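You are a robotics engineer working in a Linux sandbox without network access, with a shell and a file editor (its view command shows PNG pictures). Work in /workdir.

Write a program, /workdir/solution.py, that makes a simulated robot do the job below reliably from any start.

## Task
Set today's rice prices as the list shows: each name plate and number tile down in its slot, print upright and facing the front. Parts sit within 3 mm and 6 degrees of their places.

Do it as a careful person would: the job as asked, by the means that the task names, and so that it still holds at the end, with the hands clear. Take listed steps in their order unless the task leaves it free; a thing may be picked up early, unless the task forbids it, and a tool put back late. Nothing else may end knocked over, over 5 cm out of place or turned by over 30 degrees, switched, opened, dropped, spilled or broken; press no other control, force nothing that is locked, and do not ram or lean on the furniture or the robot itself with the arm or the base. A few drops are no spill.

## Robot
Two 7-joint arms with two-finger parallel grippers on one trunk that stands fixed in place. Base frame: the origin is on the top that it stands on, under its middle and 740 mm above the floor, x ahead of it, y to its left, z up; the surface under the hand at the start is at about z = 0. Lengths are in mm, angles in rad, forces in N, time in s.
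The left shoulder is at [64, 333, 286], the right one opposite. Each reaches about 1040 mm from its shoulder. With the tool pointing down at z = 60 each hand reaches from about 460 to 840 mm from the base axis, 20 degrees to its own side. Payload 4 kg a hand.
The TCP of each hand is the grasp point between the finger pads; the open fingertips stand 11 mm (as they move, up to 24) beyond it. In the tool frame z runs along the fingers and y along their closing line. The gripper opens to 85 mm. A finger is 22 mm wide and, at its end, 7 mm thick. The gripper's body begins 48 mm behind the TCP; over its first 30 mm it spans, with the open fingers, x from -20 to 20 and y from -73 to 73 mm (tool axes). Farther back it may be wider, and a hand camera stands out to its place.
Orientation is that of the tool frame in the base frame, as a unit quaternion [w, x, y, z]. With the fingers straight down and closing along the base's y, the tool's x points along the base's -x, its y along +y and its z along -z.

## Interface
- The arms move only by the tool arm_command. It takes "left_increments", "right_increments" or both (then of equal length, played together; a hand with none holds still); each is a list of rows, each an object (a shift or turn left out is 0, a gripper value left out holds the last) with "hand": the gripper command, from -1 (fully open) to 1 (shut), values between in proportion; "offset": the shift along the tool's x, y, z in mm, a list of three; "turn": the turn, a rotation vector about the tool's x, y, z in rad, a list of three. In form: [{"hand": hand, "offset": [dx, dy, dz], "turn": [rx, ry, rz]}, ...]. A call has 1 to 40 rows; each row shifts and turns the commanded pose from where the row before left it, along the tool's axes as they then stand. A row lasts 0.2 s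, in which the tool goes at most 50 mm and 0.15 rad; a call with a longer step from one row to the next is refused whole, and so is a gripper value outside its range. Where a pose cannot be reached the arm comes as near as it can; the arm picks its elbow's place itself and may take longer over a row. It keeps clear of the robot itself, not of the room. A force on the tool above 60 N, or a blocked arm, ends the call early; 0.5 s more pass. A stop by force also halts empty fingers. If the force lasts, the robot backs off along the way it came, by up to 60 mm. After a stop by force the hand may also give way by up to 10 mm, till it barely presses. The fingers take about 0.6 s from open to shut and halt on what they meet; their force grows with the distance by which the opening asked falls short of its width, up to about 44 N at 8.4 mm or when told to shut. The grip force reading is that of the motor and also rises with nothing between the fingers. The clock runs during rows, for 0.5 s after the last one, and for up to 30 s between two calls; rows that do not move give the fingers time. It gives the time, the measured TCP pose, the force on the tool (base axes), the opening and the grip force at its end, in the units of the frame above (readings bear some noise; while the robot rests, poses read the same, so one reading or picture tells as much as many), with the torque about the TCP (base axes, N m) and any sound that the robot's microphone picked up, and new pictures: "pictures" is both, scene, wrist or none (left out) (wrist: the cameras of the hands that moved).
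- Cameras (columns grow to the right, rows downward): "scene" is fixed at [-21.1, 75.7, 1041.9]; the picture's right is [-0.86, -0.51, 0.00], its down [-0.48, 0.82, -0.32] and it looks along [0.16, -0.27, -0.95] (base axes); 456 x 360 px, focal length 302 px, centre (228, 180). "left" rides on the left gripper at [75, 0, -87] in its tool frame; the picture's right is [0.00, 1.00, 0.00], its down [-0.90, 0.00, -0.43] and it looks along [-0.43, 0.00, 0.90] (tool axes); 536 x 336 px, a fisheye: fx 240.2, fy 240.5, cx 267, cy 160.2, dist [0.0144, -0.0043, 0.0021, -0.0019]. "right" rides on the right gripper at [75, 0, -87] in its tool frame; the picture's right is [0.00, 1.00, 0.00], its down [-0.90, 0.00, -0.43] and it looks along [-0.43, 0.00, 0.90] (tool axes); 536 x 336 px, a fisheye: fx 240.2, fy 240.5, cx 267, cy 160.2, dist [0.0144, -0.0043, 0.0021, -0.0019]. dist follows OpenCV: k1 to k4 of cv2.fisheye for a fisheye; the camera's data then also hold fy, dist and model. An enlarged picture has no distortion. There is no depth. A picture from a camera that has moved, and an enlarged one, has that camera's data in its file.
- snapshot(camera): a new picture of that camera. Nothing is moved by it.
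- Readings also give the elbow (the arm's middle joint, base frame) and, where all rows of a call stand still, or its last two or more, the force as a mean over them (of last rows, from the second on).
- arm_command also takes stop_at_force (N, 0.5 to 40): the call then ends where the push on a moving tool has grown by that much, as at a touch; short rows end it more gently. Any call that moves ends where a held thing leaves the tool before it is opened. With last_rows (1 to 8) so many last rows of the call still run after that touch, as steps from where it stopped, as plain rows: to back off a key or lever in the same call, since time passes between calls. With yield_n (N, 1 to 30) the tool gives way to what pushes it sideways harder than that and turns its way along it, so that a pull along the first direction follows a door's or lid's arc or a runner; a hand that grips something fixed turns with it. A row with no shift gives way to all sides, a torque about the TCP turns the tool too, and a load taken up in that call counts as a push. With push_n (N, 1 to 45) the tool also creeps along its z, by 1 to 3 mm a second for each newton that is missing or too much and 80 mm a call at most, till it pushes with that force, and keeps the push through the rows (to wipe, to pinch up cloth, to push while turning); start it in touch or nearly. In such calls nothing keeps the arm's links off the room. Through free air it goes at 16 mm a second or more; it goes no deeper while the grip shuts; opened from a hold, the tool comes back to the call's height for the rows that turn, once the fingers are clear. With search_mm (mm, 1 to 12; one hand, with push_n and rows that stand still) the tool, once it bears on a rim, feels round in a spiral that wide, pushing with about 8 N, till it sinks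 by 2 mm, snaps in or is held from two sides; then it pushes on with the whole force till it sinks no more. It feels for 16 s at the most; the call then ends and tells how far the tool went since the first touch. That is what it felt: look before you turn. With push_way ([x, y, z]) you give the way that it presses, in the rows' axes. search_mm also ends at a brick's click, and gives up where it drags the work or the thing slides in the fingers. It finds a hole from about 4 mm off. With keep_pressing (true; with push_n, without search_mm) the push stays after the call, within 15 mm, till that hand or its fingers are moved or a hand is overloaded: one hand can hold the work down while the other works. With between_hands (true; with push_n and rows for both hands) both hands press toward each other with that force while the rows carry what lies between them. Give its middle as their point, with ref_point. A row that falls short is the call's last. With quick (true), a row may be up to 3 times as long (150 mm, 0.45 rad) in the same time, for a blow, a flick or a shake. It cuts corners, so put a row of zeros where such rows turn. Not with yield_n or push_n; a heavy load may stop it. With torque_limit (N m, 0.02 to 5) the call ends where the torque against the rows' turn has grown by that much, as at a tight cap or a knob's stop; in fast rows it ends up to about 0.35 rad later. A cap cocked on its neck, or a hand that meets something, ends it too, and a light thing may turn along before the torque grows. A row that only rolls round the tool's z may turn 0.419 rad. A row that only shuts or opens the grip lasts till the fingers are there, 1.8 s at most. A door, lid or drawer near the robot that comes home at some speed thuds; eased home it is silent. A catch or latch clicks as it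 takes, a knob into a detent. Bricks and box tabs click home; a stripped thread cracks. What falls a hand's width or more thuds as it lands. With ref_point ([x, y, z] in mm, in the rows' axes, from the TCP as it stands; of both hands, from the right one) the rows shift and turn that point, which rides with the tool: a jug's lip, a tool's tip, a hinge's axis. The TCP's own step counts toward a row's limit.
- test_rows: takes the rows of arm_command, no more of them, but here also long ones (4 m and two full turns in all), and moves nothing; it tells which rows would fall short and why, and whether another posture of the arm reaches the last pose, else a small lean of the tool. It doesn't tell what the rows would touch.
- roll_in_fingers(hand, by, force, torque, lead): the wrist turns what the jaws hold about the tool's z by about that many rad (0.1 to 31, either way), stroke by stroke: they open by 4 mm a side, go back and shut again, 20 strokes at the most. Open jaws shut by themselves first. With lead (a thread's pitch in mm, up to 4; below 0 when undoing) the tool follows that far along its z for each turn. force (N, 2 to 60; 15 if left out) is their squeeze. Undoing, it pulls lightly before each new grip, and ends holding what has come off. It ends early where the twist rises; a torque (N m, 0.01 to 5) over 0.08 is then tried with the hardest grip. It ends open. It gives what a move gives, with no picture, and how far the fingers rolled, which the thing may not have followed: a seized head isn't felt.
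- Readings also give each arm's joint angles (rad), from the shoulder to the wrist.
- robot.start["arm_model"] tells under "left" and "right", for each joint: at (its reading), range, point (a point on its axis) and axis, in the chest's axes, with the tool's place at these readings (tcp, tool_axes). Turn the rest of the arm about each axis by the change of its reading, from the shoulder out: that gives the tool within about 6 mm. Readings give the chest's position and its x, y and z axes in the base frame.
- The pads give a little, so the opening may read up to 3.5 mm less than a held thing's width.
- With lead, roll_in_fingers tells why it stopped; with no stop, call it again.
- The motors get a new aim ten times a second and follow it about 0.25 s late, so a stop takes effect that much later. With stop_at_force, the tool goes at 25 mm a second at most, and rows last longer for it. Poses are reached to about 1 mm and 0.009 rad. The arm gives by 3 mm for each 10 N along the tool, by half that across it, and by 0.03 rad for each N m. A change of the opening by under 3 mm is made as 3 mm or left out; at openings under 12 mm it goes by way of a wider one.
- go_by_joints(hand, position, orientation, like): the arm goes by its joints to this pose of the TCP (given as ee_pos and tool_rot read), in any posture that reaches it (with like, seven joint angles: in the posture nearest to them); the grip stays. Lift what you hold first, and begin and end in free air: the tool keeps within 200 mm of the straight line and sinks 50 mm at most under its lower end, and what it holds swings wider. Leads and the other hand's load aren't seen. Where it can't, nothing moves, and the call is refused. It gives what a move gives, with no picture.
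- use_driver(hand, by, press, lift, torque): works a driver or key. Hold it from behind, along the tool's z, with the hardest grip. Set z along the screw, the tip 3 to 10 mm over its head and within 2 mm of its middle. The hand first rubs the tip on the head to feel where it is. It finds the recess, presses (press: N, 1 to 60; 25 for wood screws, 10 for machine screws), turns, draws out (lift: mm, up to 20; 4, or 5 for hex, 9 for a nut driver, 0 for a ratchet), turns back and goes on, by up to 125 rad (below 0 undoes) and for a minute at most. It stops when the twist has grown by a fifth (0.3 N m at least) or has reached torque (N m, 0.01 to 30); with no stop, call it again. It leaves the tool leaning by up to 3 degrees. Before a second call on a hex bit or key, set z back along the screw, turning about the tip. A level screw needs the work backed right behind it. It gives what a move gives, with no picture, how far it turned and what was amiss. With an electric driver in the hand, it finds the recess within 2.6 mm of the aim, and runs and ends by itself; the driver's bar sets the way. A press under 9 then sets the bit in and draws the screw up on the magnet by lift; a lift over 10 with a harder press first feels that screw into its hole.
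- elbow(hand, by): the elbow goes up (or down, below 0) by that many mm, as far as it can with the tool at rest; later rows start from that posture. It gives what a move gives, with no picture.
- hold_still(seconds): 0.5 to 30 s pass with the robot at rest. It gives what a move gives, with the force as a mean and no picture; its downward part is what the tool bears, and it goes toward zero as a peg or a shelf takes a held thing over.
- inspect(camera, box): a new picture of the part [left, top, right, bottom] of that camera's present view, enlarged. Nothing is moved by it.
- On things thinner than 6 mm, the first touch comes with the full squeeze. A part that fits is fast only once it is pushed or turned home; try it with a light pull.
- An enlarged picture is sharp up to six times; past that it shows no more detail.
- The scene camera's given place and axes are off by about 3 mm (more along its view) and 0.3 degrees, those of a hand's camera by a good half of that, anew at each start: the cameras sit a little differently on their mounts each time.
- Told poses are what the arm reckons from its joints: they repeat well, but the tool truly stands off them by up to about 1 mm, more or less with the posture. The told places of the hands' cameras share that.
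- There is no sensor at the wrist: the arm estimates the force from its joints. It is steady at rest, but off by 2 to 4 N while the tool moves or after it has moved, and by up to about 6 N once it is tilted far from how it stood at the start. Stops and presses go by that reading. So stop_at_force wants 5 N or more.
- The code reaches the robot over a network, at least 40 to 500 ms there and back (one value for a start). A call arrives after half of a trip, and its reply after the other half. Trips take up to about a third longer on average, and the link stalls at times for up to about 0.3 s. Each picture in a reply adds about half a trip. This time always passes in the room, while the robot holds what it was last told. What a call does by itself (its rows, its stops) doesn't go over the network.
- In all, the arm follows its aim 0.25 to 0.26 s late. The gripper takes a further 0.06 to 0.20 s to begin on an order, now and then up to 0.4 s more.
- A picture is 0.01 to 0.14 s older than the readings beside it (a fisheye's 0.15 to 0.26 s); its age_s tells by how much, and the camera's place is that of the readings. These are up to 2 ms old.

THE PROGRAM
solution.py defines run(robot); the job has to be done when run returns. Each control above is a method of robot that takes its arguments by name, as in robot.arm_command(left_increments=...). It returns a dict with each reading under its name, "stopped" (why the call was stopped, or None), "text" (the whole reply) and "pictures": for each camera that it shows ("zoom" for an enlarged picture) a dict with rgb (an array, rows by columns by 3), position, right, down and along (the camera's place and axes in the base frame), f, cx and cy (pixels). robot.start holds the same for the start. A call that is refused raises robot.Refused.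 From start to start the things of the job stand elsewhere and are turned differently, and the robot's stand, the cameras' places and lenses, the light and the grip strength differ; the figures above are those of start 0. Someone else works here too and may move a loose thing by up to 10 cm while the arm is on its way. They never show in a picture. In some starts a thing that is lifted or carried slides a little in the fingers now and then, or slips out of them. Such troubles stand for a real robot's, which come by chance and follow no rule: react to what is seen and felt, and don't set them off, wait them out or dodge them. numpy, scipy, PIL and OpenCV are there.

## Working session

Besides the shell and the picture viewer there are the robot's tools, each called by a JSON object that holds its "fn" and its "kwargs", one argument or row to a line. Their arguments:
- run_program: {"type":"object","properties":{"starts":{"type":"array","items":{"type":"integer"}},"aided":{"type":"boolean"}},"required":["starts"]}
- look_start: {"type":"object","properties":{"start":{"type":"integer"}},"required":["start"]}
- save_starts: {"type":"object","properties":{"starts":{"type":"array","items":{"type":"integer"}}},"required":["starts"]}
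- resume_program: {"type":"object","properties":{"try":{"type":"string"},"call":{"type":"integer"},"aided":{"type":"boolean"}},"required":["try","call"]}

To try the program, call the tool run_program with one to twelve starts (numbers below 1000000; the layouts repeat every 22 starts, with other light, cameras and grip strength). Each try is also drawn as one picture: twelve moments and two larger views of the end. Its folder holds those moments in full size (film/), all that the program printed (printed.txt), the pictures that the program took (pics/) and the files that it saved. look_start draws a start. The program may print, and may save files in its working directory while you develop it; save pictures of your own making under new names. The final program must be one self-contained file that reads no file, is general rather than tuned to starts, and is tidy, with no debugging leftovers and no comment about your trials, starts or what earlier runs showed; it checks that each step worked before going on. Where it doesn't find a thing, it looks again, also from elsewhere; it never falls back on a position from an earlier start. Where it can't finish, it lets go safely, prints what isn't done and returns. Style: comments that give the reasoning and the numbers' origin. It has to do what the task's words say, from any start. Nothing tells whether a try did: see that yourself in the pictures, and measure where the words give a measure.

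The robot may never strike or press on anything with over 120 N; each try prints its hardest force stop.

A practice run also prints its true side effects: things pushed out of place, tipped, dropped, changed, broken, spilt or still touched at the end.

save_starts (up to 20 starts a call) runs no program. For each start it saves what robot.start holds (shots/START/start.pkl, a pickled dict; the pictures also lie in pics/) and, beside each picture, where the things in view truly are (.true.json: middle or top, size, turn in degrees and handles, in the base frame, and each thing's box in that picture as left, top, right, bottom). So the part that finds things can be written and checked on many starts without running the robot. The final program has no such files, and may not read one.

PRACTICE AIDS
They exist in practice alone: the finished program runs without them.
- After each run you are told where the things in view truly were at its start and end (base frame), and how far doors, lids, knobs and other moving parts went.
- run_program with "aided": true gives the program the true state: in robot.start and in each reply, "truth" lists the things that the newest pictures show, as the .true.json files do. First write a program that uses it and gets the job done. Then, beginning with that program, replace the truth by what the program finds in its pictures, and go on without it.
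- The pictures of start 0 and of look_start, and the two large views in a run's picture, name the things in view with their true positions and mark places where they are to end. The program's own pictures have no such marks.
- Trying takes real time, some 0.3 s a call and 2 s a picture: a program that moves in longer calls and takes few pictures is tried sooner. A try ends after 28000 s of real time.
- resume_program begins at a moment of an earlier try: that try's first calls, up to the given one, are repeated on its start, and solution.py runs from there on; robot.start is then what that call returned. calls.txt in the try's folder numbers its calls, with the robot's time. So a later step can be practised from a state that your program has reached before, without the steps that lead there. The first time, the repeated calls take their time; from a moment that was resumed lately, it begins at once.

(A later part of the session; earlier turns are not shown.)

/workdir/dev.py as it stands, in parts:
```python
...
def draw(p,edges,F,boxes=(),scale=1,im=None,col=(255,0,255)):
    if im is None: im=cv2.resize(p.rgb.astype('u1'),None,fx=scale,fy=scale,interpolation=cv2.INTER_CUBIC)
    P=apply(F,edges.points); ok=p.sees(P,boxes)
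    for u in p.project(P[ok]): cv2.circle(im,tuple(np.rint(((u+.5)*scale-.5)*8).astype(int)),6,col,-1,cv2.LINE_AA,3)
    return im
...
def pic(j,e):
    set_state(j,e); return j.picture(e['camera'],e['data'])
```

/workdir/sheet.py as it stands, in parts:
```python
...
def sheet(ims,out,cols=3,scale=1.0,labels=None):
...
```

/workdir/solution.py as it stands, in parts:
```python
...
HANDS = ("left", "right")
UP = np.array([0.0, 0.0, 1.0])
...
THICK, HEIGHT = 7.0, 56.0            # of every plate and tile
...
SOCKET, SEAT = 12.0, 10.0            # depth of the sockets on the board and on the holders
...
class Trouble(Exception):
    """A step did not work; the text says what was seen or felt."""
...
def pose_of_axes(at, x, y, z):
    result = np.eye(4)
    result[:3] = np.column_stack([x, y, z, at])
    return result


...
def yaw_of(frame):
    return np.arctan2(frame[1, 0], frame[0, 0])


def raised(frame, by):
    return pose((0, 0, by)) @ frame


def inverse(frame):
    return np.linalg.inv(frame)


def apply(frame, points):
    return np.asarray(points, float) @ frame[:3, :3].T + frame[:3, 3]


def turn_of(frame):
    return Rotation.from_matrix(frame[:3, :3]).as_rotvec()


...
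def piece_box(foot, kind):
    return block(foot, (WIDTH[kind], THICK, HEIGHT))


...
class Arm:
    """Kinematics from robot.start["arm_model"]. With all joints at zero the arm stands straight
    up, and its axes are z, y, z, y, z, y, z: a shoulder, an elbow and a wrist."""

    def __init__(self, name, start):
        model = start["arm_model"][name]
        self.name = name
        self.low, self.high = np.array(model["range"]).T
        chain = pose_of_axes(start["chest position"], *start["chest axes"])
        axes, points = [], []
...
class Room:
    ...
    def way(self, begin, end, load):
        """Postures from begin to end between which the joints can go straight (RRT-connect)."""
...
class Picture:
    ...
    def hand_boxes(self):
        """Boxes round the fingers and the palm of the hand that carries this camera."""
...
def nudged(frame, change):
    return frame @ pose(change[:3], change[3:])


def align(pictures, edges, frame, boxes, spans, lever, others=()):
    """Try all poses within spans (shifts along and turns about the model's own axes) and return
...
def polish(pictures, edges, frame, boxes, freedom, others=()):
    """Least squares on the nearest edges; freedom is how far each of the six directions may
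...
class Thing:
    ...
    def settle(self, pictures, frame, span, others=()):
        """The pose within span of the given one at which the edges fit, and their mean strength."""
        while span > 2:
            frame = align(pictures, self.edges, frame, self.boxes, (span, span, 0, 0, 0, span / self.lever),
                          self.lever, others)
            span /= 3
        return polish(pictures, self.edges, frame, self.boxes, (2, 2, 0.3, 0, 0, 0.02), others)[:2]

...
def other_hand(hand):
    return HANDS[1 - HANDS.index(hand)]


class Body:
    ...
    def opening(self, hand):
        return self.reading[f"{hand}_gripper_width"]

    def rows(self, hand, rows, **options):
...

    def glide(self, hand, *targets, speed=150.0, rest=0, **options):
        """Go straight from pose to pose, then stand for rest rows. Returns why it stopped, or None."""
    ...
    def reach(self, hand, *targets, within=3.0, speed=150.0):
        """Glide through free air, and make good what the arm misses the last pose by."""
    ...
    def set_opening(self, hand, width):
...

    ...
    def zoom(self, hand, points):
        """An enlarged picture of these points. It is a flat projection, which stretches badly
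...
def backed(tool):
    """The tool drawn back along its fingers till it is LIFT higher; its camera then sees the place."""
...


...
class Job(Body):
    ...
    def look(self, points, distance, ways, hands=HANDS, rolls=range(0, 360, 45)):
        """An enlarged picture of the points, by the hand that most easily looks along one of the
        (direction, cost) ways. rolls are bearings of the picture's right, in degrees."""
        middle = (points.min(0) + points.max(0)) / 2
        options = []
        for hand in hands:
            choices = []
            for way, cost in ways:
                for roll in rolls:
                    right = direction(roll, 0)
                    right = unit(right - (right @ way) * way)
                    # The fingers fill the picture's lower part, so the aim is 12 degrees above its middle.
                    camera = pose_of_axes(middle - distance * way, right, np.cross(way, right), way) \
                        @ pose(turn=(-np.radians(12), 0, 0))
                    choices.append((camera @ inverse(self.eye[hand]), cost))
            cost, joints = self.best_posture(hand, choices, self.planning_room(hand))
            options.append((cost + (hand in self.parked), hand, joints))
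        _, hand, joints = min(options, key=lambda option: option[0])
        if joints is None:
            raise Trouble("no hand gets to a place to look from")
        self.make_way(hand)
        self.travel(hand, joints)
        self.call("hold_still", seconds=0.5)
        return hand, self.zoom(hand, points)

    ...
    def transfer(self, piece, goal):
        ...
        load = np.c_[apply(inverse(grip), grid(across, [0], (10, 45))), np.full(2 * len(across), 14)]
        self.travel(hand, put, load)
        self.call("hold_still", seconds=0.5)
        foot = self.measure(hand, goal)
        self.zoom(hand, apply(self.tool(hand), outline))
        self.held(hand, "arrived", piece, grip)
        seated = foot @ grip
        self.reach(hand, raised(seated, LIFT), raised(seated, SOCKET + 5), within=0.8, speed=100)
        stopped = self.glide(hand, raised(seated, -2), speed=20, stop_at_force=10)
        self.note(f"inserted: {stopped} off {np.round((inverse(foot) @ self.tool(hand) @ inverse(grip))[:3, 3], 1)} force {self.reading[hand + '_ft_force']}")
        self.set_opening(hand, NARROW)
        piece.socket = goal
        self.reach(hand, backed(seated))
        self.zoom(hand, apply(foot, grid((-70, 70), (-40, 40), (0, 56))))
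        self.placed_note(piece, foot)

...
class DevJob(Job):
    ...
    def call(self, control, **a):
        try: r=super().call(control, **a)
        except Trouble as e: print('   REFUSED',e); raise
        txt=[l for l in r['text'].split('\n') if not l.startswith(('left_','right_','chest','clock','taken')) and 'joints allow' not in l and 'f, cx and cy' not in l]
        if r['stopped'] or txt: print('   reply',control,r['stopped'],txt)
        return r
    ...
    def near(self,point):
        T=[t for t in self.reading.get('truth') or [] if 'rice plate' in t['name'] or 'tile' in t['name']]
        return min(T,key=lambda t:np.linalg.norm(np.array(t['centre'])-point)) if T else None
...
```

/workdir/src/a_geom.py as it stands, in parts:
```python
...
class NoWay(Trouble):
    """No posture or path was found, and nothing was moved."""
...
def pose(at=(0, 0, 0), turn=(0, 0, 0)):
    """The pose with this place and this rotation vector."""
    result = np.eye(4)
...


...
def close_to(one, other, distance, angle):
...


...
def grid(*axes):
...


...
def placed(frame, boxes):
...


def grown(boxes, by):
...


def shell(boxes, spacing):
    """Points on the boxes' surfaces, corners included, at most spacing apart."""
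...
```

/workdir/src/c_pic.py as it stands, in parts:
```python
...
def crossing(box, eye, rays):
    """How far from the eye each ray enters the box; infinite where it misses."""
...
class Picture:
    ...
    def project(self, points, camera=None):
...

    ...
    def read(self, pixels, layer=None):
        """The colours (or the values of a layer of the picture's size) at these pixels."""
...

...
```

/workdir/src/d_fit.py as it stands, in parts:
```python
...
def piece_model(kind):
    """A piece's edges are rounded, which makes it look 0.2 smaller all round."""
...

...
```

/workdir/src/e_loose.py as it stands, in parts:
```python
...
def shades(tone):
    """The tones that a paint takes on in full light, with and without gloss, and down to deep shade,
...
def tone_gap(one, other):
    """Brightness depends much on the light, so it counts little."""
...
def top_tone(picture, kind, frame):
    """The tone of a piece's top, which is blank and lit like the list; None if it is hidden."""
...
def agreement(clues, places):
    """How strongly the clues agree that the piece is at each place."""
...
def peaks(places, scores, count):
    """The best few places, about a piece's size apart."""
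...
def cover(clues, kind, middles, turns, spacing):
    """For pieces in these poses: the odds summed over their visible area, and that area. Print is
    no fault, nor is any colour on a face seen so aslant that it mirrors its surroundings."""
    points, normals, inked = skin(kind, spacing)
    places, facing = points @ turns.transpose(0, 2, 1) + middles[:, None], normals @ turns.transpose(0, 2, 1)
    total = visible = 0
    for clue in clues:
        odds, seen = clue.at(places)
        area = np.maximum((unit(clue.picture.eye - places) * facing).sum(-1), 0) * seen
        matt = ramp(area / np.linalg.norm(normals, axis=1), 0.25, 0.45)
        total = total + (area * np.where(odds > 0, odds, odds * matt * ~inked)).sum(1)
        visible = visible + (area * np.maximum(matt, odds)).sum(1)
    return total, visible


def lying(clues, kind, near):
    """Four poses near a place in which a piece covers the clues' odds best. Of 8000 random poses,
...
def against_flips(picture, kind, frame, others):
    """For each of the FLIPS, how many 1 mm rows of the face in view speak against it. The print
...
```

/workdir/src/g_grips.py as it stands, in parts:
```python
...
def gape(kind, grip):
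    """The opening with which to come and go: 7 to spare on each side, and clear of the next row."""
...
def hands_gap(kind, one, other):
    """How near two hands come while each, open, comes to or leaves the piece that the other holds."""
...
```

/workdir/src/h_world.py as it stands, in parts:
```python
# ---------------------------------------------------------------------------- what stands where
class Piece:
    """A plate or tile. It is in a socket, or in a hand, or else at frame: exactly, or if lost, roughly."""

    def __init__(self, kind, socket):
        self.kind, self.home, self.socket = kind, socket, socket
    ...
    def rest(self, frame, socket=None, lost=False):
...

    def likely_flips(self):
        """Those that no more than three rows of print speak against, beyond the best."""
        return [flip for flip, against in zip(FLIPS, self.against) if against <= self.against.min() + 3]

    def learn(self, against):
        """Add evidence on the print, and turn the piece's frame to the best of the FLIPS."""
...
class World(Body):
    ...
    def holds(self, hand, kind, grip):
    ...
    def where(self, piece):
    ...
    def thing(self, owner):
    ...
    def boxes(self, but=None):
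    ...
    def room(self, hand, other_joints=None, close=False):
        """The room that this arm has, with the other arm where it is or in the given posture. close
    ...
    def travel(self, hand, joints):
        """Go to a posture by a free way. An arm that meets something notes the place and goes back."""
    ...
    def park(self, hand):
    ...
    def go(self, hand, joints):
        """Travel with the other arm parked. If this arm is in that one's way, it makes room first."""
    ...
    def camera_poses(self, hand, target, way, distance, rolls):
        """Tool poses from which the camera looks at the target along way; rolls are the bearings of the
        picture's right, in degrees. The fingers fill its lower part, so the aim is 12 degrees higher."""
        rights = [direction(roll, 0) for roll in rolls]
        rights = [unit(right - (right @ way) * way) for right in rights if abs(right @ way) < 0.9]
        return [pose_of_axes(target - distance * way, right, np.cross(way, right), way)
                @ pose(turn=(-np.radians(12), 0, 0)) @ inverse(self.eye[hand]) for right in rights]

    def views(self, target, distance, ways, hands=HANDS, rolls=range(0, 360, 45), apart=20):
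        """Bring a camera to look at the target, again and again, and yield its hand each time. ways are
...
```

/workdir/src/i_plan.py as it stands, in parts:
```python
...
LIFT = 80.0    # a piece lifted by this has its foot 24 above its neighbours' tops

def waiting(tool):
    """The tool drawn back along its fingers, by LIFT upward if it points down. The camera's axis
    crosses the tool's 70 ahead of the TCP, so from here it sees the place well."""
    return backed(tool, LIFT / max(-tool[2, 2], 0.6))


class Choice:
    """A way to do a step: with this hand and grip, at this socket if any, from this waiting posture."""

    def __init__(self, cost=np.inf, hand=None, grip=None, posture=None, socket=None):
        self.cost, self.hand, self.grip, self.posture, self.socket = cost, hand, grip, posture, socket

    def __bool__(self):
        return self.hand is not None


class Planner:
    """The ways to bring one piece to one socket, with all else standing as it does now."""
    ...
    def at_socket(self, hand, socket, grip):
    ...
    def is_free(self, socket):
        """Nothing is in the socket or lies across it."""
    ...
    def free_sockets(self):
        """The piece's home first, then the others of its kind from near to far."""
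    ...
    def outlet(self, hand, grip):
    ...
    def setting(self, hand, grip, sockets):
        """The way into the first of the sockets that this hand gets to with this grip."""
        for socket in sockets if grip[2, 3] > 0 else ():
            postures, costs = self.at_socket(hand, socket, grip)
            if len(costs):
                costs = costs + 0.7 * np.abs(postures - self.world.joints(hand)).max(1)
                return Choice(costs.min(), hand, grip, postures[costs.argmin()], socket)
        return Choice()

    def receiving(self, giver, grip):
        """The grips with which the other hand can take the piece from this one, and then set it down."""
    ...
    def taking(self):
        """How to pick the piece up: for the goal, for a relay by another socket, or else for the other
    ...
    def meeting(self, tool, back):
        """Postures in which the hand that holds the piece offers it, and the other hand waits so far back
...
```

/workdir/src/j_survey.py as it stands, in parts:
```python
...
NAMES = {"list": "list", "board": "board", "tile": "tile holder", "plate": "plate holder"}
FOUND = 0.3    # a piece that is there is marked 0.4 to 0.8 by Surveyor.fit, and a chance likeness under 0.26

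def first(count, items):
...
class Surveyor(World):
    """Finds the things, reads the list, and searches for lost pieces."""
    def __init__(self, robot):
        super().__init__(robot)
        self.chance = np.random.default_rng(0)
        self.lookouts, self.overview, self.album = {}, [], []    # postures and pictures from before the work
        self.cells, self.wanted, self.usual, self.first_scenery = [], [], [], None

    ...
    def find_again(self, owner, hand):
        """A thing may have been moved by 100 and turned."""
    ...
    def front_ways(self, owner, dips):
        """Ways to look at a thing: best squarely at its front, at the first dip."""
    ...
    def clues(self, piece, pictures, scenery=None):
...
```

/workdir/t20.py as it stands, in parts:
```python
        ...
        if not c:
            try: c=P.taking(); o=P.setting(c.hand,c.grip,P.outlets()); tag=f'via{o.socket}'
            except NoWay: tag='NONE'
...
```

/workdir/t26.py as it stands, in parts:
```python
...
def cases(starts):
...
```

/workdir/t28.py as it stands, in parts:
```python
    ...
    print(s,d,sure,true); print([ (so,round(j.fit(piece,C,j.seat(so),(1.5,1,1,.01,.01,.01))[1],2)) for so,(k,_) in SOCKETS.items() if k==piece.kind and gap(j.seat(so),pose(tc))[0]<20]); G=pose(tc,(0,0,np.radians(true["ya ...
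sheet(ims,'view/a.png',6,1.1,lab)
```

```bash
cd /workdir && cat > t30.py <<'E'
from t26 import *
want={(14,1),(9,2)}
ims=[];lab=[]
for s,d,j,piece,far,near in cases((9,14)):
    if (s,d) not in want: continue
    true=near[0]['extra']['true']; tc=np.array(true['centre'])
    P=[pic(j,e) for e in near]; C=j.clues(piece,P); M=piece_model(piece.kind)
    cv=lambda G:np.array([np.array(cover([c],piece.kind,G[None,:3,3],G[None,:3,:3],4)).ravel() for c in C]).T.round()
    best=max((j.fit(piece,C,pose(tc,(0,0,np.radians(true["yaw"])))@pose(turn=(a,0,0))@pose(turn=(0,b,0)),(3,3,3,.1,.1,.1)) for a,b in ((0,0),(.35,0),(-.35,0),(0,.35),(0,-.35))),key=lambda r:r[1])
    print(s,d,'true',best[1],cv(best[0]).tolist())
    places=tc*(1,1,0)+grid(np.arange(-90, 91, 4), np.arange(-90, 91, 4), np.arange(3, 150, 4))
    for spot in peaks(places,agreement(C,places),3):
        for G in lying(C,piece.kind,spot): print('  ',spot-tc,G[:3,3]-tc,G[2,:3],cv(G).tolist())
    G=lying(C,piece.kind,peaks(places,agreement(C,places),3)[0])[0]
    for p,c in zip(P,C):
        a=p.project(tc).astype(int)
        for im in (draw(p,M.edges,G,placed(G,M.boxes))[...,::-1], np.repeat(((c.odds+1)*127).astype('u1')[...,None],3,2)):
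            im=np.pad(im,((220,220),(220,220),(0,0))); ims.append(im[a[1]:a[1]+440,a[0]:a[0]+440]); lab.append(f"{s}.{d}")
sheet(ims,'view/a.png',6,.55,lab)
E
OMP_NUM_THREADS=1 python3 t30.py
```

```text
9 2 true 0.8383513284809276 [[2320.0, 985.0, 994.0], [3387.0, 985.0, 994.0]]
   [  2. -42.   2.] [12.49  1.27 -6.44] [ 0.01  0.97 -0.23] [[2570.0, 743.0, 564.0], [3075.0, 2577.0, 2626.0]]
   [  2. -42.   2.] [12.45 -3.57 -4.29] [-0.    0.95 -0.32] [[2388.0, 667.0, 428.0], [3004.0, 2567.0, 2552.0]]
   [  2. -42.   2.] [ 7.7  -2.56 -4.08] [0.01 1.   0.01] [[2277.0, 743.0, 677.0], [3666.0, 3198.0, 3170.0]]
   [  2. -42.   2.] [ 3.47 -1.95 -2.8 ] [0.   0.99 0.12] [[2206.0, 794.0, 896.0], [3749.0, 3632.0, 3622.0]]
   [ 2. 46.  2.] [ -2.62  -2.8  -11.79] [-0.01  0.89  0.45] [[2270.0, 935.0, 1005.0], [4249.0, 2658.0, 2759.0]]
   [ 2. 46.  2.] [ 3.75  2.4  -5.64] [ 0.   -1.    0.04] [[1933.0, 742.0, 759.0], [4196.0, 3444.0, 3550.0]]
   [ 2. 46.  2.] [ 3.39  1.05 -1.11] [-0.01  0.95 -0.31] [[2080.0, 773.0, 858.0], [3791.0, 3482.0, 3667.0]]
   [ 2. 46.  2.] [11.92 -5.45 -5.61] [ 0.03  0.92 -0.38] [[2221.0, 660.0, 467.0], [2918.0, 2587.0, 2493.0]]
   [ -2.   2. -18.] [ -2.58  -0.87 -11.67] [0.02 0.88 0.48] [[2485.0, 962.0, 1007.0], [4050.0, 2525.0, 2556.0]]
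   [ -2.   2. -18.] [-1.1   2.04 -9.53] [-0.06  0.35 -0.93] [[2484.0, 1145.0, 1079.0], [2993.0, 1145.0, 1114.0]]
   [ -2.   2. -18.] [-0.36 -2.53 -6.01] [-0.    0.98  0.19] [[2106.0, 691.0, 766.0], [4764.0, 3616.0, 3613.0]]
   [ -2.   2. -18.] [12.5   0.93 -4.4 ] [-0.01  0.95 -0.32] [[2460.0, 659.0, 446.0], [3002.0, 2549.0, 2631.0]]
14 1 true 0.660694590905103 [[1059.0, 1481.0, 1199.0], [2952.0, 1481.0, 1846.0]]
   [ -6.  22. -19.] [16.65 -2.92 -9.45] [-0.01  0.98  0.19] [[1073.0, 1029.0, 1189.0], [5287.0, 4837.0, 4815.0]]
   [ -6.  22. -19.] [ 13.3    1.61 -17.95] [0.11 0.96 0.26] [[767.0, 1440.0, 1022.0], [4156.0, 4673.0, 5170.0]]
   [ -6.  22. -19.] [ -0.02   1.77 -31.29] [ 0.04  0.32 -0.95] [[720.0, 1612.0, 1314.0], [776.0, 1692.0, 1728.0]]
   [ -6.  22. -19.] [ 17.49   3.92 -18.61] [ 0.02  0.95 -0.3 ] [[1135.0, 831.0, 907.0], [4303.0, 5134.0, 5157.0]]
   [ -2. -26. -15.] [ 12.95   2.33 -23.19] [ 0.01  0.95 -0.32] [[764.0, 1449.0, 1088.0], [3064.0, 4017.0, 4084.0]]
   [ -2. -26. -15.] [ 13.97   1.66 -15.61] [-0.    0.92 -0.39] [[1130.0, 1321.0, 939.0], [3994.0, 4965.0, 5146.0]]
   [ -2. -26. -15.] [ 13.29   1.12 -18.95] [-0.05  0.89 -0.45] [[1018.0, 1337.0, 977.0], [3330.0, 4616.0, 4919.0]]
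   [ -2. -26. -15.] [ 16.69   2.17 -22.3 ] [ 0.02  0.93 -0.37] [[1013.0, 909.0, 973.0], [3371.0, 4609.0, 4636.0]]
   [  46.   34. -119.] [   6.01   45.03 -117.02] [-0.28  0.94  0.21] [[0.0, 408.0, 765.0], [0.0, 739.0, 1442.0]]
   [  46.   34. -119.] [  26.     51.51 -119.16] [ 0.35  0.93 -0.13] [[33.0, 489.0, 577.0], [87.0, 1055.0, 1897.0]]
   [  46.   34. -119.] [  32.78   50.   -108.89] [-0.49 -0.87  0.01] [[21.0, 403.0, 618.0], [51.0, 2026.0, 2614.0]]
   [  46.   34. -119.] [  41.25   51.01 -121.7 ] [-0.49 -0.87  0.04] [[0.0, 531.0, 587.0], [0.0, 1307.0, 1731.0]]
```

View /workdir/view/a.png

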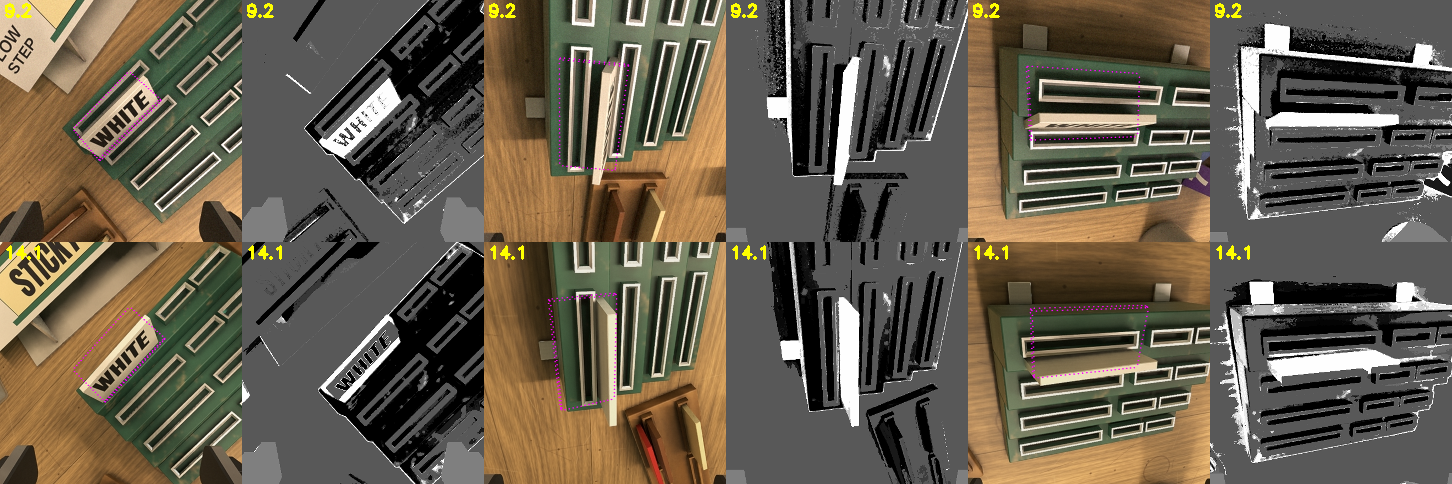

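```bash
cd /workdir && python3 - <<'E'
p='src/e_loose.py'; s=open(p).read()
s=s.replace("odds * matt * ~inked)","odds * matt * np.where(inked, 0.35, 1))").replace('''and that area. Print is
    no fault, nor is any colour on a face seen so aslant that it mirrors its surroundings."""''','''and that area. A wrong colour
    counts little where print may be, and not at all on a face seen so aslant that it mirrors."""''')
open(p,'w').write(s)
E
export OMP_NUM_THREADS=1 OPENBLAS_NUM_THREADS=1; (timeout 570 python3 t26.py 8 9 > /tmp/o8.txt 2>&1 &) ; timeout 550 python3 t26.py 13 14 > /tmp/o13.txt 2>&1; sleep 30; cat /tmp/o8.txt /tmp/o13.txt | awk '{print}' | cut -c1-85
```

```text
8 0 number seven n 3 sure 0.64 false [(2, 0.0)] err [-0.03 -0.12  0.48] tilt 89 90 ag
8 1 brown rice p n 3 sure 0.57 false [(11, 0.01)] err [ 0.   -0.54 -0.02] tilt 88 90 
8 2 white rice p n 3 sure 0.87 false [(4, 0.0)] err [ 0.85  0.36 -0.67] tilt 81 81 ag
8 3 number four  n 3 sure 0.70 false [(10, 0.0)] err [ 0.24 -0.53 -0.03] tilt 90 90 a
8 4 red rice pla n 3 sure 0.61 false [(6, 0.22)] err [ 0.46 -0.13 -0.19] tilt 0 0 aga
8 5 number six t n 3 sure 0.51 false [(4, 0.0)] err [ 0.49 -0.39  0.24] tilt 89 90 ag
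8 6 sticky rice  n 3 sure 0.49 false [(7, 0.0)] err [  -2.7  -124.57  -37.18] tilt 81
8 7 number six t n 2 sure 0.60 false [] err [-0.33 -1.3  -1.1 ] tilt 89 90 against [ 
9 0 number seven n 2 sure 0.58 false [(2, 0.0)] err [0.01 0.16 0.25] tilt 72 109 agai
9 1 number five  n 3 sure 0.63 false [(9, 0.0)] err [ 1.07  0.38 -0.11] tilt 89 90 ag
9 2 white rice p n 3 sure 0.85 false [(3, 0.05)] err [0.33 0.91 0.01] tilt 19 20 agai
9 3 number four  n 3 sure 0.62 false [(3, 0.06)] err [ 0.14  0.12 -1.21] tilt 90 90 a
9 4 number six t n 3 sure 0.54 false [(2, 0.0)] err [0.14 0.67 0.59] tilt 0 0 against
9 5 number eight n 3 sure 0.64 false [(2, 0.0)] err [ 0.48 -0.75 -0.63] tilt 89 90 ag
9 6 number six t n 3 sure 0.51 false [(1, 0.0)] err [ 0.84 -0.56 -0.36] tilt 89 90 ag
9 7 sticky rice  n 3 sure 0.73 false [(4, 0.0)] err [-0.1   0.25 -0.73] tilt 90 90 ag
13 0 number seven n 3 sure 0.74 false [(6, 0.05)] err [-0.22 -0.51 -0.44] tilt 89 90 
13 1 number four  n 3 sure 0.56 false [(9, 0.0)] err [-0.37 -0.38 -0.23] tilt 89 90 a
13 2 number two t n 3 sure 0.75 false [(2, 0.0)] err [-0.39 -0.35 -0.21] tilt 66 113 
13 3 sticky rice  n 3 sure 0.72 false [(11, 0.0)] err [ 0.54 -0.6  -1.23] tilt 89 90 
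13 4 number six t n 3 sure 0.53 false [(2, 0.0)] err [-0.18  0.26 -0.08] tilt 0 0 aga
13 5 red rice pla n 3 sure 0.80 false [(3, 0.12)] err [-0.12  0.11 -0.03] tilt 2 0 ag
14 0 red rice pla n 3 sure 0.72 false [(8, 0.0)] err [-0.4   0.26 -0.35] tilt 1 0 aga
14 1 white rice p n 3 sure 0.69 false [(9, 0.0)] err [-0.21 -0.09 -0.08] tilt 0 0 aga
14 2 number four  n 3 sure 0.63 false [(5, 0.0)] err [-0.55 -0.25 -0.4 ] tilt 20 20 a
14 3 number six t n 3 sure 0.58 false [(9, 0.0)] err [-0.45  0.14  0.44] tilt 1 0 aga
14 4 number two t n 3 sure 0.72 false [(3, 0.13)] err [-0.55  0.1   0.76] tilt 0 0 ag
14 5 number six t n 3 sure 0.79 false [(3, 0.0)] err [ 0.   -0.22 -0.39] tilt 89 90 a
14 6 number eight n 3 sure 0.77 false [(5, 0.0)] err [-0.06  0.04 -0.16] tilt 0 0 aga
14 7 number seven n 3 sure 0.66 false [(1, 0.06)] err [ 0.37  0.26 -0.31] tilt 0 0 ag
```

```bash
cd /workdir && python3 - <<'E'
p='src/j_survey.py'; s=open(p).read()
s=s.replace("FOUND = 0.3    # a piece that is there is marked 0.4 to 0.8 by Surveyor.fit, and a chance likeness under 0.26","FOUND = 0.33    # Surveyor.fit marks a piece that is there at 0.5 or more, and a chance likeness under 0.25")
open(p,'w').write(s)
p='src/i_plan.py'; s=open(p).read()
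old=s[s.index("def waiting(tool):"):s.index("class Choice:")]
new='''def waiting(tool):
    """The tool drawn back along its fingers and LIFT higher. The camera's axis crosses the tool's
    70 ahead of the TCP, so from here it sees the place well."""
    far = backed(tool, LIFT / max(-tool[2, 2], 0.6))
    return raised(far, tool[2, 3] + LIFT - far[2, 3])


'''
s=s.replace(old,new)
s=s.replace('''            postures, costs = self.at_socket(hand, socket, grip)
            if len(costs):
                costs = costs + 0.7''','''            postures, costs = self.at_socket(hand, socket, grip)
            if len(costs) and self.is_free(socket):
                costs = costs + 0.7''')
open(p,'w').write(s)
p='src/h_world.py'; s=open(p).read()
s=s.replace('''        """Those that no more than three rows of print speak against, beyond the best."""
        return [flip for flip, against in zip(FLIPS, self.against) if against <= self.against.min() + 3]''','''        """Those that no more than five rows of print speak against, beyond the best."""
        return [flip for flip, against in zip(FLIPS, self.against) if against <= self.against.min() + 5]''')
open(p,'w').write(s)
E
cat > src/k_job.py <<'E'
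# ---------------------------------------------------------------------------- the job
class Job(Surveyor):
    """The steps that bring a piece nearer to its slot, each with its check, and their order."""

    def measure(self, hand, socket):
        """Renew the socket's place from close by, which also cancels the arm's own error of about 1 mm.
        Edges that fit have a support of 0.5 or more. Returns the picture."""
        owner = socket[0]
        picture = self.zoom(hand, apply(self.seat(socket), grid((-90, 90), (-75, 75), (-18, 28))))
        frame, support = self.thing(owner).settle([picture], self.frames[owner], 6, self.boxes(but=owner))
        if support < 0.42 or not close_to(frame, self.frames[owner], 5, 0.03):
            self.find_again(owner, hand)
            raise Trouble(f"the {NAMES[owner]} was not where it had been")
        self.frames[owner] = frame
        return picture

    def shows_top(self, picture, piece):
        """Whether the piece's colour shows where its top should be, or that place is hidden."""
        tone = top_tone(picture, piece.kind, self.where(piece))
        return tone is None or tone_gap(shades(piece.tone), tone).min() < 0.25

    def is_there(self, hand, piece):
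        if piece.socket:
            return self.shows_top(self.measure(hand, piece.socket), piece)
        picture = self.zoom(hand, shell(grown([piece_box(piece.frame, piece.kind)], 15), 200))
        return self.fit(piece, self.clues(piece, [picture]), piece.frame, (1, 1, 1, 0.02, 0.02, 0.02))[1] > FOUND / 3

    def pinch(self, hand, piece, grip):
        """Bring the open fingers round the piece, the last 40 by feel, and shut them."""
        frame, begin = self.where(piece), self.tool(hand)
        tool = frame @ grip
        try:
            self.reach(hand, backed(tool, 40), within=1.0)
            if self.feel(hand, tool) > 3:
                raise Trouble("the fingers met something on their way to it")
            self.rows(hand, [{"hand": 1}, {}])
            if not self.holds(hand, piece.kind, grip):
                raise Trouble("the fingers missed it")
        except Trouble:
            piece.doubt(tool)
            if piece.lost:
                piece.frame = frame
            self.set_opening(hand, gape(piece.kind, grip))
            self.glide(hand, backed(self.tool(hand), 40), begin)
            raise
        # The pads centre the piece; in their plane the grip is as the tool has come to stand.
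        missed = apply(inverse(tool), self.tool(hand)[:3, 3]) * (1, 0, 1)
        piece.hand, piece.grip, piece.socket = hand, grip @ pose(missed), None

    def lift(self, hand, tool):
        """Rise to this pose, even if the piece slips out on the way."""
        try:
            self.reach(hand, tool)
        except Trouble:
            self.glide(hand, tool)
            raise

    def take(self, piece, choice):
        hand, grip = choice.hand, choice.grip
        self.set_opening(hand, gape(piece.kind, grip))
        self.go(hand, choice.posture)
        if not self.is_there(hand, piece):
            frame = self.where(piece)
            piece.doubt(frame @ grip)
            piece.frame = frame
            raise Trouble("it was not where it had been")
        self.pinch(hand, piece, grip)
        self.lift(hand, raised(self.tool(hand), LIFT))

    def insert(self, hand, seated):
        """Lower the piece by feel; tells whether it is in. On the rim or its lead-in the tool stops
        10 or more above its aim, while a piece that has slid in the fingers makes up to about 5."""
        self.reach(hand, raised(seated, LIFT), raised(seated, SOCKET + 16), within=0.8)
        self.feel(hand, raised(seated, -3))
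        if self.tool(hand)[2, 3] > seated[2, 3] + 6.5:
            down = (-UP @ self.tool(hand)[:3, :3]).tolist()
            self.rows(hand, [{}] * 3, push_n=10, push_way=down, search_mm=4)
        return self.tool(hand)[2, 3] < seated[2, 3] + 6.5

    def let_go(self, piece, socket=None):
        hand, frame, wide = piece.hand, self.where(piece), gape(piece.kind, piece.grip)
        piece.rest(frame, socket, lost=socket is None)
        self.rows(hand, [{"hand": 1 - 2 * wide / WIDE}, {}])
        self.reach(hand, backed(self.tool(hand), 40), waiting(self.tool(hand)))

    def put(self, piece, choice):
        hand, socket = choice.hand, choice.socket
        self.go(hand, choice.posture)
        self.measure(hand, socket)
        seated = self.seat(socket) @ piece.grip
        try:
            if not self.insert(hand, seated):
                piece.shaky = True
                raise Trouble("it did not go into the socket")
        except Trouble:
            self.lift(hand, raised(seated, LIFT))
            raise
        self.let_go(piece, socket)
        if not self.shows_top(self.zoom(hand, shell([piece_box(self.seat(socket), piece.kind)], 100)), piece):
            piece.rest(self.seat(socket), lost=True)
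            raise Trouble("it does not stand in the socket")

    def gauge(self, piece, hands):
        """Measure the grip with these hands' cameras. The piece can only have slid and turned in the
        pads' plane; whatever else the pictures show is the arms' own error."""
        frame, model = self.where(piece), piece_model(piece.kind)
        pictures = [self.zoom(hand, shell(grown([piece_box(frame, piece.kind)], 18), 200)) for hand in hands]
        closing = np.rint(np.abs(piece.grip[:3, 1]))
        free, seen = np.r_[1 - closing, closing], frame
        for span in (15, 5):
            seen = model.align(pictures, seen, free * np.repeat((span, span / 50), 3))
        seen, sure = self.fit(piece, self.clues(piece, pictures), seen, np.repeat((1.5, 0.01), 3) * (1 + 2 * free))
        if sure < FOUND:
            raise Trouble("it cannot be made out in the fingers")
        change = inverse(frame) @ seen
        piece.grip = inverse(nudged(np.eye(4), np.r_[change[:3, 3], turn_of(change)] * free)) @ piece.grip
        piece.shaky = False
        if len(piece.likely_flips()) > 1:
            piece.learn(sum(against_flips(picture, piece.kind, seen, ()) for picture in pictures))

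    def meet(self, piece, planner, tools, back):
        """Bring the other hand to wait before the first of these poses at the piece that it gets to."""
        giver = piece.hand
        for tool in tools:
            offer, wait = planner.meeting(tool, back)
            if offer is not None:
                self.go(giver, offer)
                self.travel(other_hand(giver), wait)
                return tool
        raise NoWay("the hands find no place to meet")

    def show(self, piece, planner):
        """Show the piece to the other hand's camera, since a hand's own sees it edge on. If the print
        still does not tell which way round it is, the last look at the board will."""
        other = other_hand(piece.hand)
        hiding = placed(piece.grip, hand_boxes(self.opening(piece.hand)))
        face = grid(*[np.linspace(-half, half, 7) for half in SIZE[piece.kind] / 2 * (1, 0, 1)])
        options = []
        for side, roll, lean in itertools.product((-1, 1), np.arange(4) * np.pi / 2, (-0.45, 0.45)):
            camera = backed(pose(turn=(side * np.pi / 2, 0, 0)) @ pose(turn=(0, 0, roll)) @ pose(turn=(lean, 0, 0)), 220)
            rays = face - camera[:3, 3]
            hidden = np.mean(np.min([crossing(box, camera[:3, 3], rays) for box in hiding], axis=0) < 1)
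            options.append((hidden + 0.15 * side + 0.1 * self.chance.random(), camera @ AIM @ inverse(self.eye[other])))
        self.set_opening(other, WIDE)
        self.meet(piece, planner, [tool for _, tool in sorted(options, key=lambda option: option[0])], 0)
        self.gauge(piece, [other])
        piece.against[1:] += 99

    def hand_over(self, piece, planner):
        giver, taker, held = piece.hand, other_hand(piece.hand), piece.grip
        self.set_opening(taker, THICK + 14)
        grip = self.meet(piece, planner, first(12, planner.receiving(giver, held)), 100)
        self.gauge(piece, HANDS)
        if hands_gap(piece.kind, piece.grip, grip) < 2:
            raise Trouble("it has slid in the fingers")
        self.pinch(taker, piece, grip)
        self.rows(giver, [{"hand": 1 - 2 * gape(piece.kind, held) / WIDE}, {}])
        self.lift(giver, backed(self.tool(giver), 100))
        with contextlib.suppress(Trouble):
            self.gauge(piece, [giver])

    def put_down(self, piece):
        """Let go safely: in any free socket, or else where it touches on the way down."""
        planner = Planner(self, piece, piece.home)
        choice = planner.setting(piece.hand, piece.grip, planner.free_sockets())
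        with contextlib.suppress(Trouble):
            if choice:
                self.put(piece, choice)
        if piece.hand:
            self.feel(piece.hand, raised(self.tool(piece.hand), -self.where(piece)[2, 3]))
            self.let_go(piece)

    def advance(self, piece, goal):
        """Do the next step for this piece, whatever state it is in."""
        if piece.lost:
            return self.search(piece)
        planner = Planner(self, piece, goal)
        if not piece.hand:
            return self.take(piece, planner.taking())
        if piece.shaky or len(piece.likely_flips()) > 1:
            return self.show(piece, planner)
        choice = planner.outlet(piece.hand, piece.grip)
        return self.put(piece, choice) if choice else self.hand_over(piece, planner)

    def place(self, piece, goal):
        """A piece takes two steps, or about six after a slip; 24 leave room for several mishaps."""
        for _ in range(24):
            if piece.socket == goal:
                return
            try:
                self.advance(piece, goal)
            except Trouble as trouble:
                print(f"{piece}: {trouble}")
                if isinstance(trouble, Hopeless):
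                    break
        if piece.hand:
            with contextlib.suppress(Trouble):
                self.put_down(piece)

    def stands_right(self, picture, piece):
        """The task allows 3 mm and 6 degrees. A piece on the rim would stand 12 too high."""
        seat, others = self.seat(piece.socket), self.boxes(but=piece)
        frame = piece_model(piece.kind).align([picture], seat, (5, 0, 14, 0, 0.12, 0), others)
        frame, sure = self.fit(piece, self.clues(piece, [picture]), frame, (2, 0.5, 2, 0.01, 0.03, 0.01))
        against = against_flips(picture, piece.kind, frame, others)
        return sure > FOUND and close_to(frame, seat, 3, np.radians(6)) and against[0] + 5 < against[1:].min()

    def check(self):
        """Look at the board from its front, from up to three places. A piece that none of them shows
        upright in its slot counts as lost, and so gets a closer look in the next round."""
        doubtful = [piece for piece in self.wanted if piece.socket and piece.socket[0] == "board"]
        board = self.thing("board")
        outline = shell(placed(self.frames["board"], board.boxes), 100)
        for hand in first(3, self.views(outline.mean(0), 290, self.front_ways("board", (50, 60, 40, 68)))):
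            picture = self.zoom(hand, outline)
            frame, support = board.settle([picture], self.frames["board"], 6)
            if support > 0.42:
                self.frames["board"] = frame
                doubtful = [piece for piece in doubtful if not self.stands_right(picture, piece)]
            if not doubtful:
                return
        for piece in doubtful:
            print(f"{piece}: it is not seen to stand right")
            piece.rest(self.where(piece), lost=True)

    def undone(self):
        """The slots that do not have their pieces yet. From the low step up, no set piece stands
        taller than the one that comes next, so the hand has most room."""
        return [(piece, ("board", slot)) for slot, piece in enumerate(self.wanted) if piece.socket != ("board", slot)]

    def work(self):
        try:
            self.survey()
        except Trouble as trouble:
            print(f"{trouble}; looking again")
            self.survey()
        for _ in range(3):
            for piece, goal in self.undone():
                self.place(piece, goal)
            with contextlib.suppress(Trouble):
                self.check()
            if not self.undone():
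                return

    def finish(self):
        for hand in sorted(HANDS, key=lambda hand: hand in self.parked):
            with contextlib.suppress(Trouble):
                self.park(hand)


E
python3 - <<'E'
p='/workdir/src/h_world.py'; s=open(p).read()
s=s.replace('''    def likely_flips(self):''','''    def doubt(self, tool):
        """It could not be taken with the tool in this pose, so it has to be looked at again."""
        self.failed.append(tool)
        if self.hand:
            self.shaky = True
        else:
            self.rest(self.frame, lost=True)

    def likely_flips(self):''')
s=s.replace('''        picture's right, in degrees. The fingers fill its lower part, so the aim is 12 degrees higher."""''','''        picture's right, in degrees."""''')
s=s.replace('''        return [pose_of_axes(target - distance * way, right, np.cross(way, right), way)
                @ pose(turn=(-np.radians(12), 0, 0)) @ inverse(self.eye[hand]) for right in rights]''','''        return [pose_of_axes(target - distance * way, right, np.cross(way, right), way) @ AIM @ inverse(self.eye[hand])
                for right in rights]''')
s=s.replace('''what stands where
class Piece:''','''what stands where
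AIM = pose(turn=(-np.radians(12), 0, 0))    # the fingers fill a picture's lower part, so a target belongs above its middle


class Piece:''')
# doubt as a World method is simpler
s=s.replace('''    def doubt(self, tool):
        """It could not be taken with the tool in this pose, so it has to be looked at again."""
        self.failed.append(tool)
        if self.hand:
            self.shaky = True
        else:
            self.rest(self.frame, lost=True)
''','''    def doubt(self, frame, grip):
        """It could not be taken in this pose with this grip, so it has to be looked at again."""
        self.failed.append(frame @ grip)
        if self.hand:
            self.shaky = True
        else:
            self.rest(frame, lost=True)
''')
open(p,'w').write(s)
p='/workdir/src/k_job.py'; s=open(p).read()
s=s.replace('''            piece.doubt(tool)
            if piece.lost:
                piece.frame = frame
''','''            piece.doubt(frame, grip)
''').replace('''            frame = self.where(piece)
            piece.doubt(frame @ grip)
            piece.frame = frame
''','''            piece.doubt(self.where(piece), grip)
''')
open(p,'w').write(s)
E
cat > src/z_dev.py <<'E'
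import pickle, time, traceback, sys, io, copy, os, json
np.set_printoptions(suppress=True, precision=2, linewidth=200)
def _xy(F): return np.array([F[0,3],F[1,3],F[2,3],np.degrees(yaw_of(F))])
def _d(A,B):
    D=inverse(A)@B; return f"{D[:3,3].round(1)} {np.degrees(turn_of(D)).round(1)}"
class DevJob(Job):
    def __init__(self, robot):
        self.log=[]; self.truth={}; self.extra={}; self.ncalls=0; self.stage=''
        super().__init__(robot)
    def call(self, control, **a):
        self.ncalls+=1
        try: return super().call(control, **a)
        except Trouble as e: self.note(f'   CALL {control}: {e}'); raise
        finally:
            r=self.reading
            txt=[l for l in r['text'].split('\n') if not l.startswith(('left_','right_','chest','clock','taken')) and 'joints allow' not in l and 'f, cx and cy' not in l]
            if (r['stopped'] or txt) and a.get('stop_at_force') is None: print('   reply',control,r['stopped'],txt)
    def picture(self, camera, data):
        p=super().picture(camera,data)
        self.log.append(dict(camera=camera,data={k:(cv2.imencode('.png',v)[1] if k=='rgb' else v) for k,v in data.items()},mounts=dict(self.mount),cast=dict(self.cast),frames=dict(self.frames),
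            pieces=[{k:copy.copy(v) for k,v in q.__dict__.items() if k!='density'} for q in self.pieces],truth=self.reading.get('truth'),stage=self.stage,call=self.ncalls,parked=set(self.parked),
            reading={k:v for k,v in self.reading.items() if k not in('pictures','truth','text','arm_model')}))
        return p
    def note(self, text): print(f"[{self.reading['clock']:.0f}s c{self.ncalls} p{len(self.log)-1}] {text}")
    def near(self,point):
        T=[t for t in self.reading.get('truth') or [] if 'rice plate' in t['name'] or 'tile' in t['name']]
        return min(T,key=lambda t:np.linalg.norm(np.array(t['centre'])-point)) if T else None
    def versus(self,F):
        t=self.near(F[:3,3])
        return f"| true {t['name']} {apply(inverse(F),t['centre']).round(1)} tilt {t['tilt']}/{np.degrees(np.arccos(F[2,2])):.0f}" if t else ''
    def survey(self):
        self.stage='survey'; super().survey()
        self.note(f"survey {[(k,_xy(F)) for k,F in self.frames.items()]} match {[p.home[1] for p in self.wanted]} gaps {np.array([tone_gap(p.tone,c) for p,c in zip(self.wanted,self.cells)])}")
        self.note(f"mounts {[_d(np.eye(4),self.mount[h]) for h in HANDS]}")
        self.learnt=dict(cells=self.cells,wanted=[self.pieces.index(p) for p in self.wanted],usual=self.usual,density=[p.density for p in self.pieces],lookouts=self.lookouts,nalbum=len(self.log))
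    def measure(self,hand,socket):
        self.stage='measure'; before=self.frames[socket[0]]; p=super().measure(hand,socket); o=socket[0]
        self.note(f"measure {socket} moved {_d(before,self.frames[o])} support {self.thing(o).polish([p],self.frames[o],(.1,.1,.1,0,0,0),self.boxes(but=o))[1]:.2f}"); return p
    def shows_top(self,picture,piece):
        tone=top_tone(picture,piece.kind,self.where(piece))
        self.note(f"  top {None if tone is None else round(float(tone_gap(shades(piece.tone),tone).min()),2)} {self.versus(self.where(piece))}"); return super().shows_top(picture,piece)
    def feel(self,hand,target):
        short=super().feel(hand,target); self.note(f"  feel short {short:.1f} {_d(target,self.tool(hand))} f {self.reading[hand+'_ft_force']} {self.reading['stopped']}"); return short
    def insert(self,hand,seated):
        ok=super().insert(hand,seated); self.note(f"  insert {ok} at {(self.tool(hand)-seated)[:3,3]}"); return ok
    def take(self,piece,c):
        self.note(f"--- take {piece} {c.hand} cost {c.cost:.1f} grip at {c.grip[:3,3].round()} way {c.grip[:3,2]} closing {c.grip[:3,1]}"); super().take(piece,c)
    def put(self,piece,c):
        self.note(f"put {c.socket} {c.hand}"); super().put(piece,c)
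    def fit(self,piece,clues,frame,freedom):
        r=super().fit(piece,clues,frame,freedom)
        if self.stage!='locate': self.note(f"  fit {r[1]:.2f} {_d(self.where(piece),r[0])} {self.versus(r[0])}")
        return r
    def search(self,piece):
        self.stage='search'; self.note(f"SEARCH from {piece.frame[:3,3]}"); super().search(piece)
    def best_pose(self,piece,pictures,place):
        F,sure=super().best_pose(piece,pictures,place); self.note(f"  best_pose near {place} n {len(pictures)}: {sure:.2f} at {F[:3,3]} up {F[2,:3]} {self.versus(F)}"); return F,sure
    def locate(self,piece,place):
        self.stage='locate'; ok=super().locate(piece,place); self.stage='search'
        if ok: self.note(f"LOCATED {piece.socket} against {piece.against} {self.versus(self.where(piece))}")
        return ok
    def gauge(self,piece,hands):
        self.stage='gauge'; super().gauge(piece,hands); self.note(f"  gauged {hands} against {piece.against} {self.versus(self.where(piece))}")
    def show(self,piece,planner): self.note('SHOW'); super().show(piece,planner)
    def hand_over(self,piece,planner): self.note('HAND OVER'); super().hand_over(piece,planner)
    def check(self): self.stage='check'; self.note('check'); super().check()
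    def is_there(self,hand,piece): self.stage='there'; return super().is_there(hand,piece)
    def advance(self,piece,goal):
        if getattr(self,'learnt',None) and 'states' in self.learnt: pass
        try: return super().advance(piece,goal)
        except Trouble as e: self.note(f"TROUBLE {piece}: {e}"); raise
Test=DevJob
#TEST

def run(robot):
    OLD=sys.stdout; BUF=sys.stdout=io.StringIO()
    job=Test(robot); t0=time.process_time()
    try: job.work(); job.finish()
    except Exception: traceback.print_exc(file=sys.stdout)
    print('END undone',[g[1] for _,g in job.undone()],'cpu',round(time.process_time()-t0),'clock',job.reading['clock'])
    pickle.dump(job.log,open('log.pkl','wb')); pickle.dump(getattr(job,'learnt',None),open('learnt.pkl','wb'))
    out=BUF.getvalue(); open('out.txt','w').write(out); sys.stdout=OLD
    print('\n'.join(l[:160] for l in out.split('\n') if any(k in l for k in ('TROUBLE','Trouble','Error','END','not seen','again'))))
E
cat > build.sh <<'E'
#!/bin/bash
# ./build.sh [test file]: the development build; ./build.sh final: the real one
cd /workdir
if [ "$1" = final ]; then cat src/[a-y]_*.py src/run.py > solution.py
elif [ -n "$1" ]; then cat src/[a-y]_*.py > solution.py; sed "/^#TEST/r $1" src/z_dev.py >> solution.py
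else cat src/[a-y]_*.py src/z_dev.py > solution.py; fi
python3 -m py_compile solution.py
E
./build.sh; python3 -m pyflakes solution.py 2>/dev/null | head; sed -i 's/P.setting(c.hand,c.grip,P.outlets())/P.outlet(c.hand,c.grip)/' t20.py; OMP_NUM_THREADS=1 python3 t20.py 0 12
```

```text
plate 680 3356 0.029132604598999023
tile 960 3356 0.06427812576293945
0 r0.7/10 l3.7/30 l3.1/10 r0.8/0 l3.6/30 l0.8/0 r0.8/0 l1.6/10 l4.1/30 r0.8/0 l1.4/20 l0.6/10 15s
12 l7.6/0via('board', 9) r3.9/10 r0.9/0 r3.8/30 r0.9/0 r2.3/-10 l4.9/10 r1.5/-10 l1.3/-10 l2.5/-20 r0.9/0 l0.8/0 23s
```

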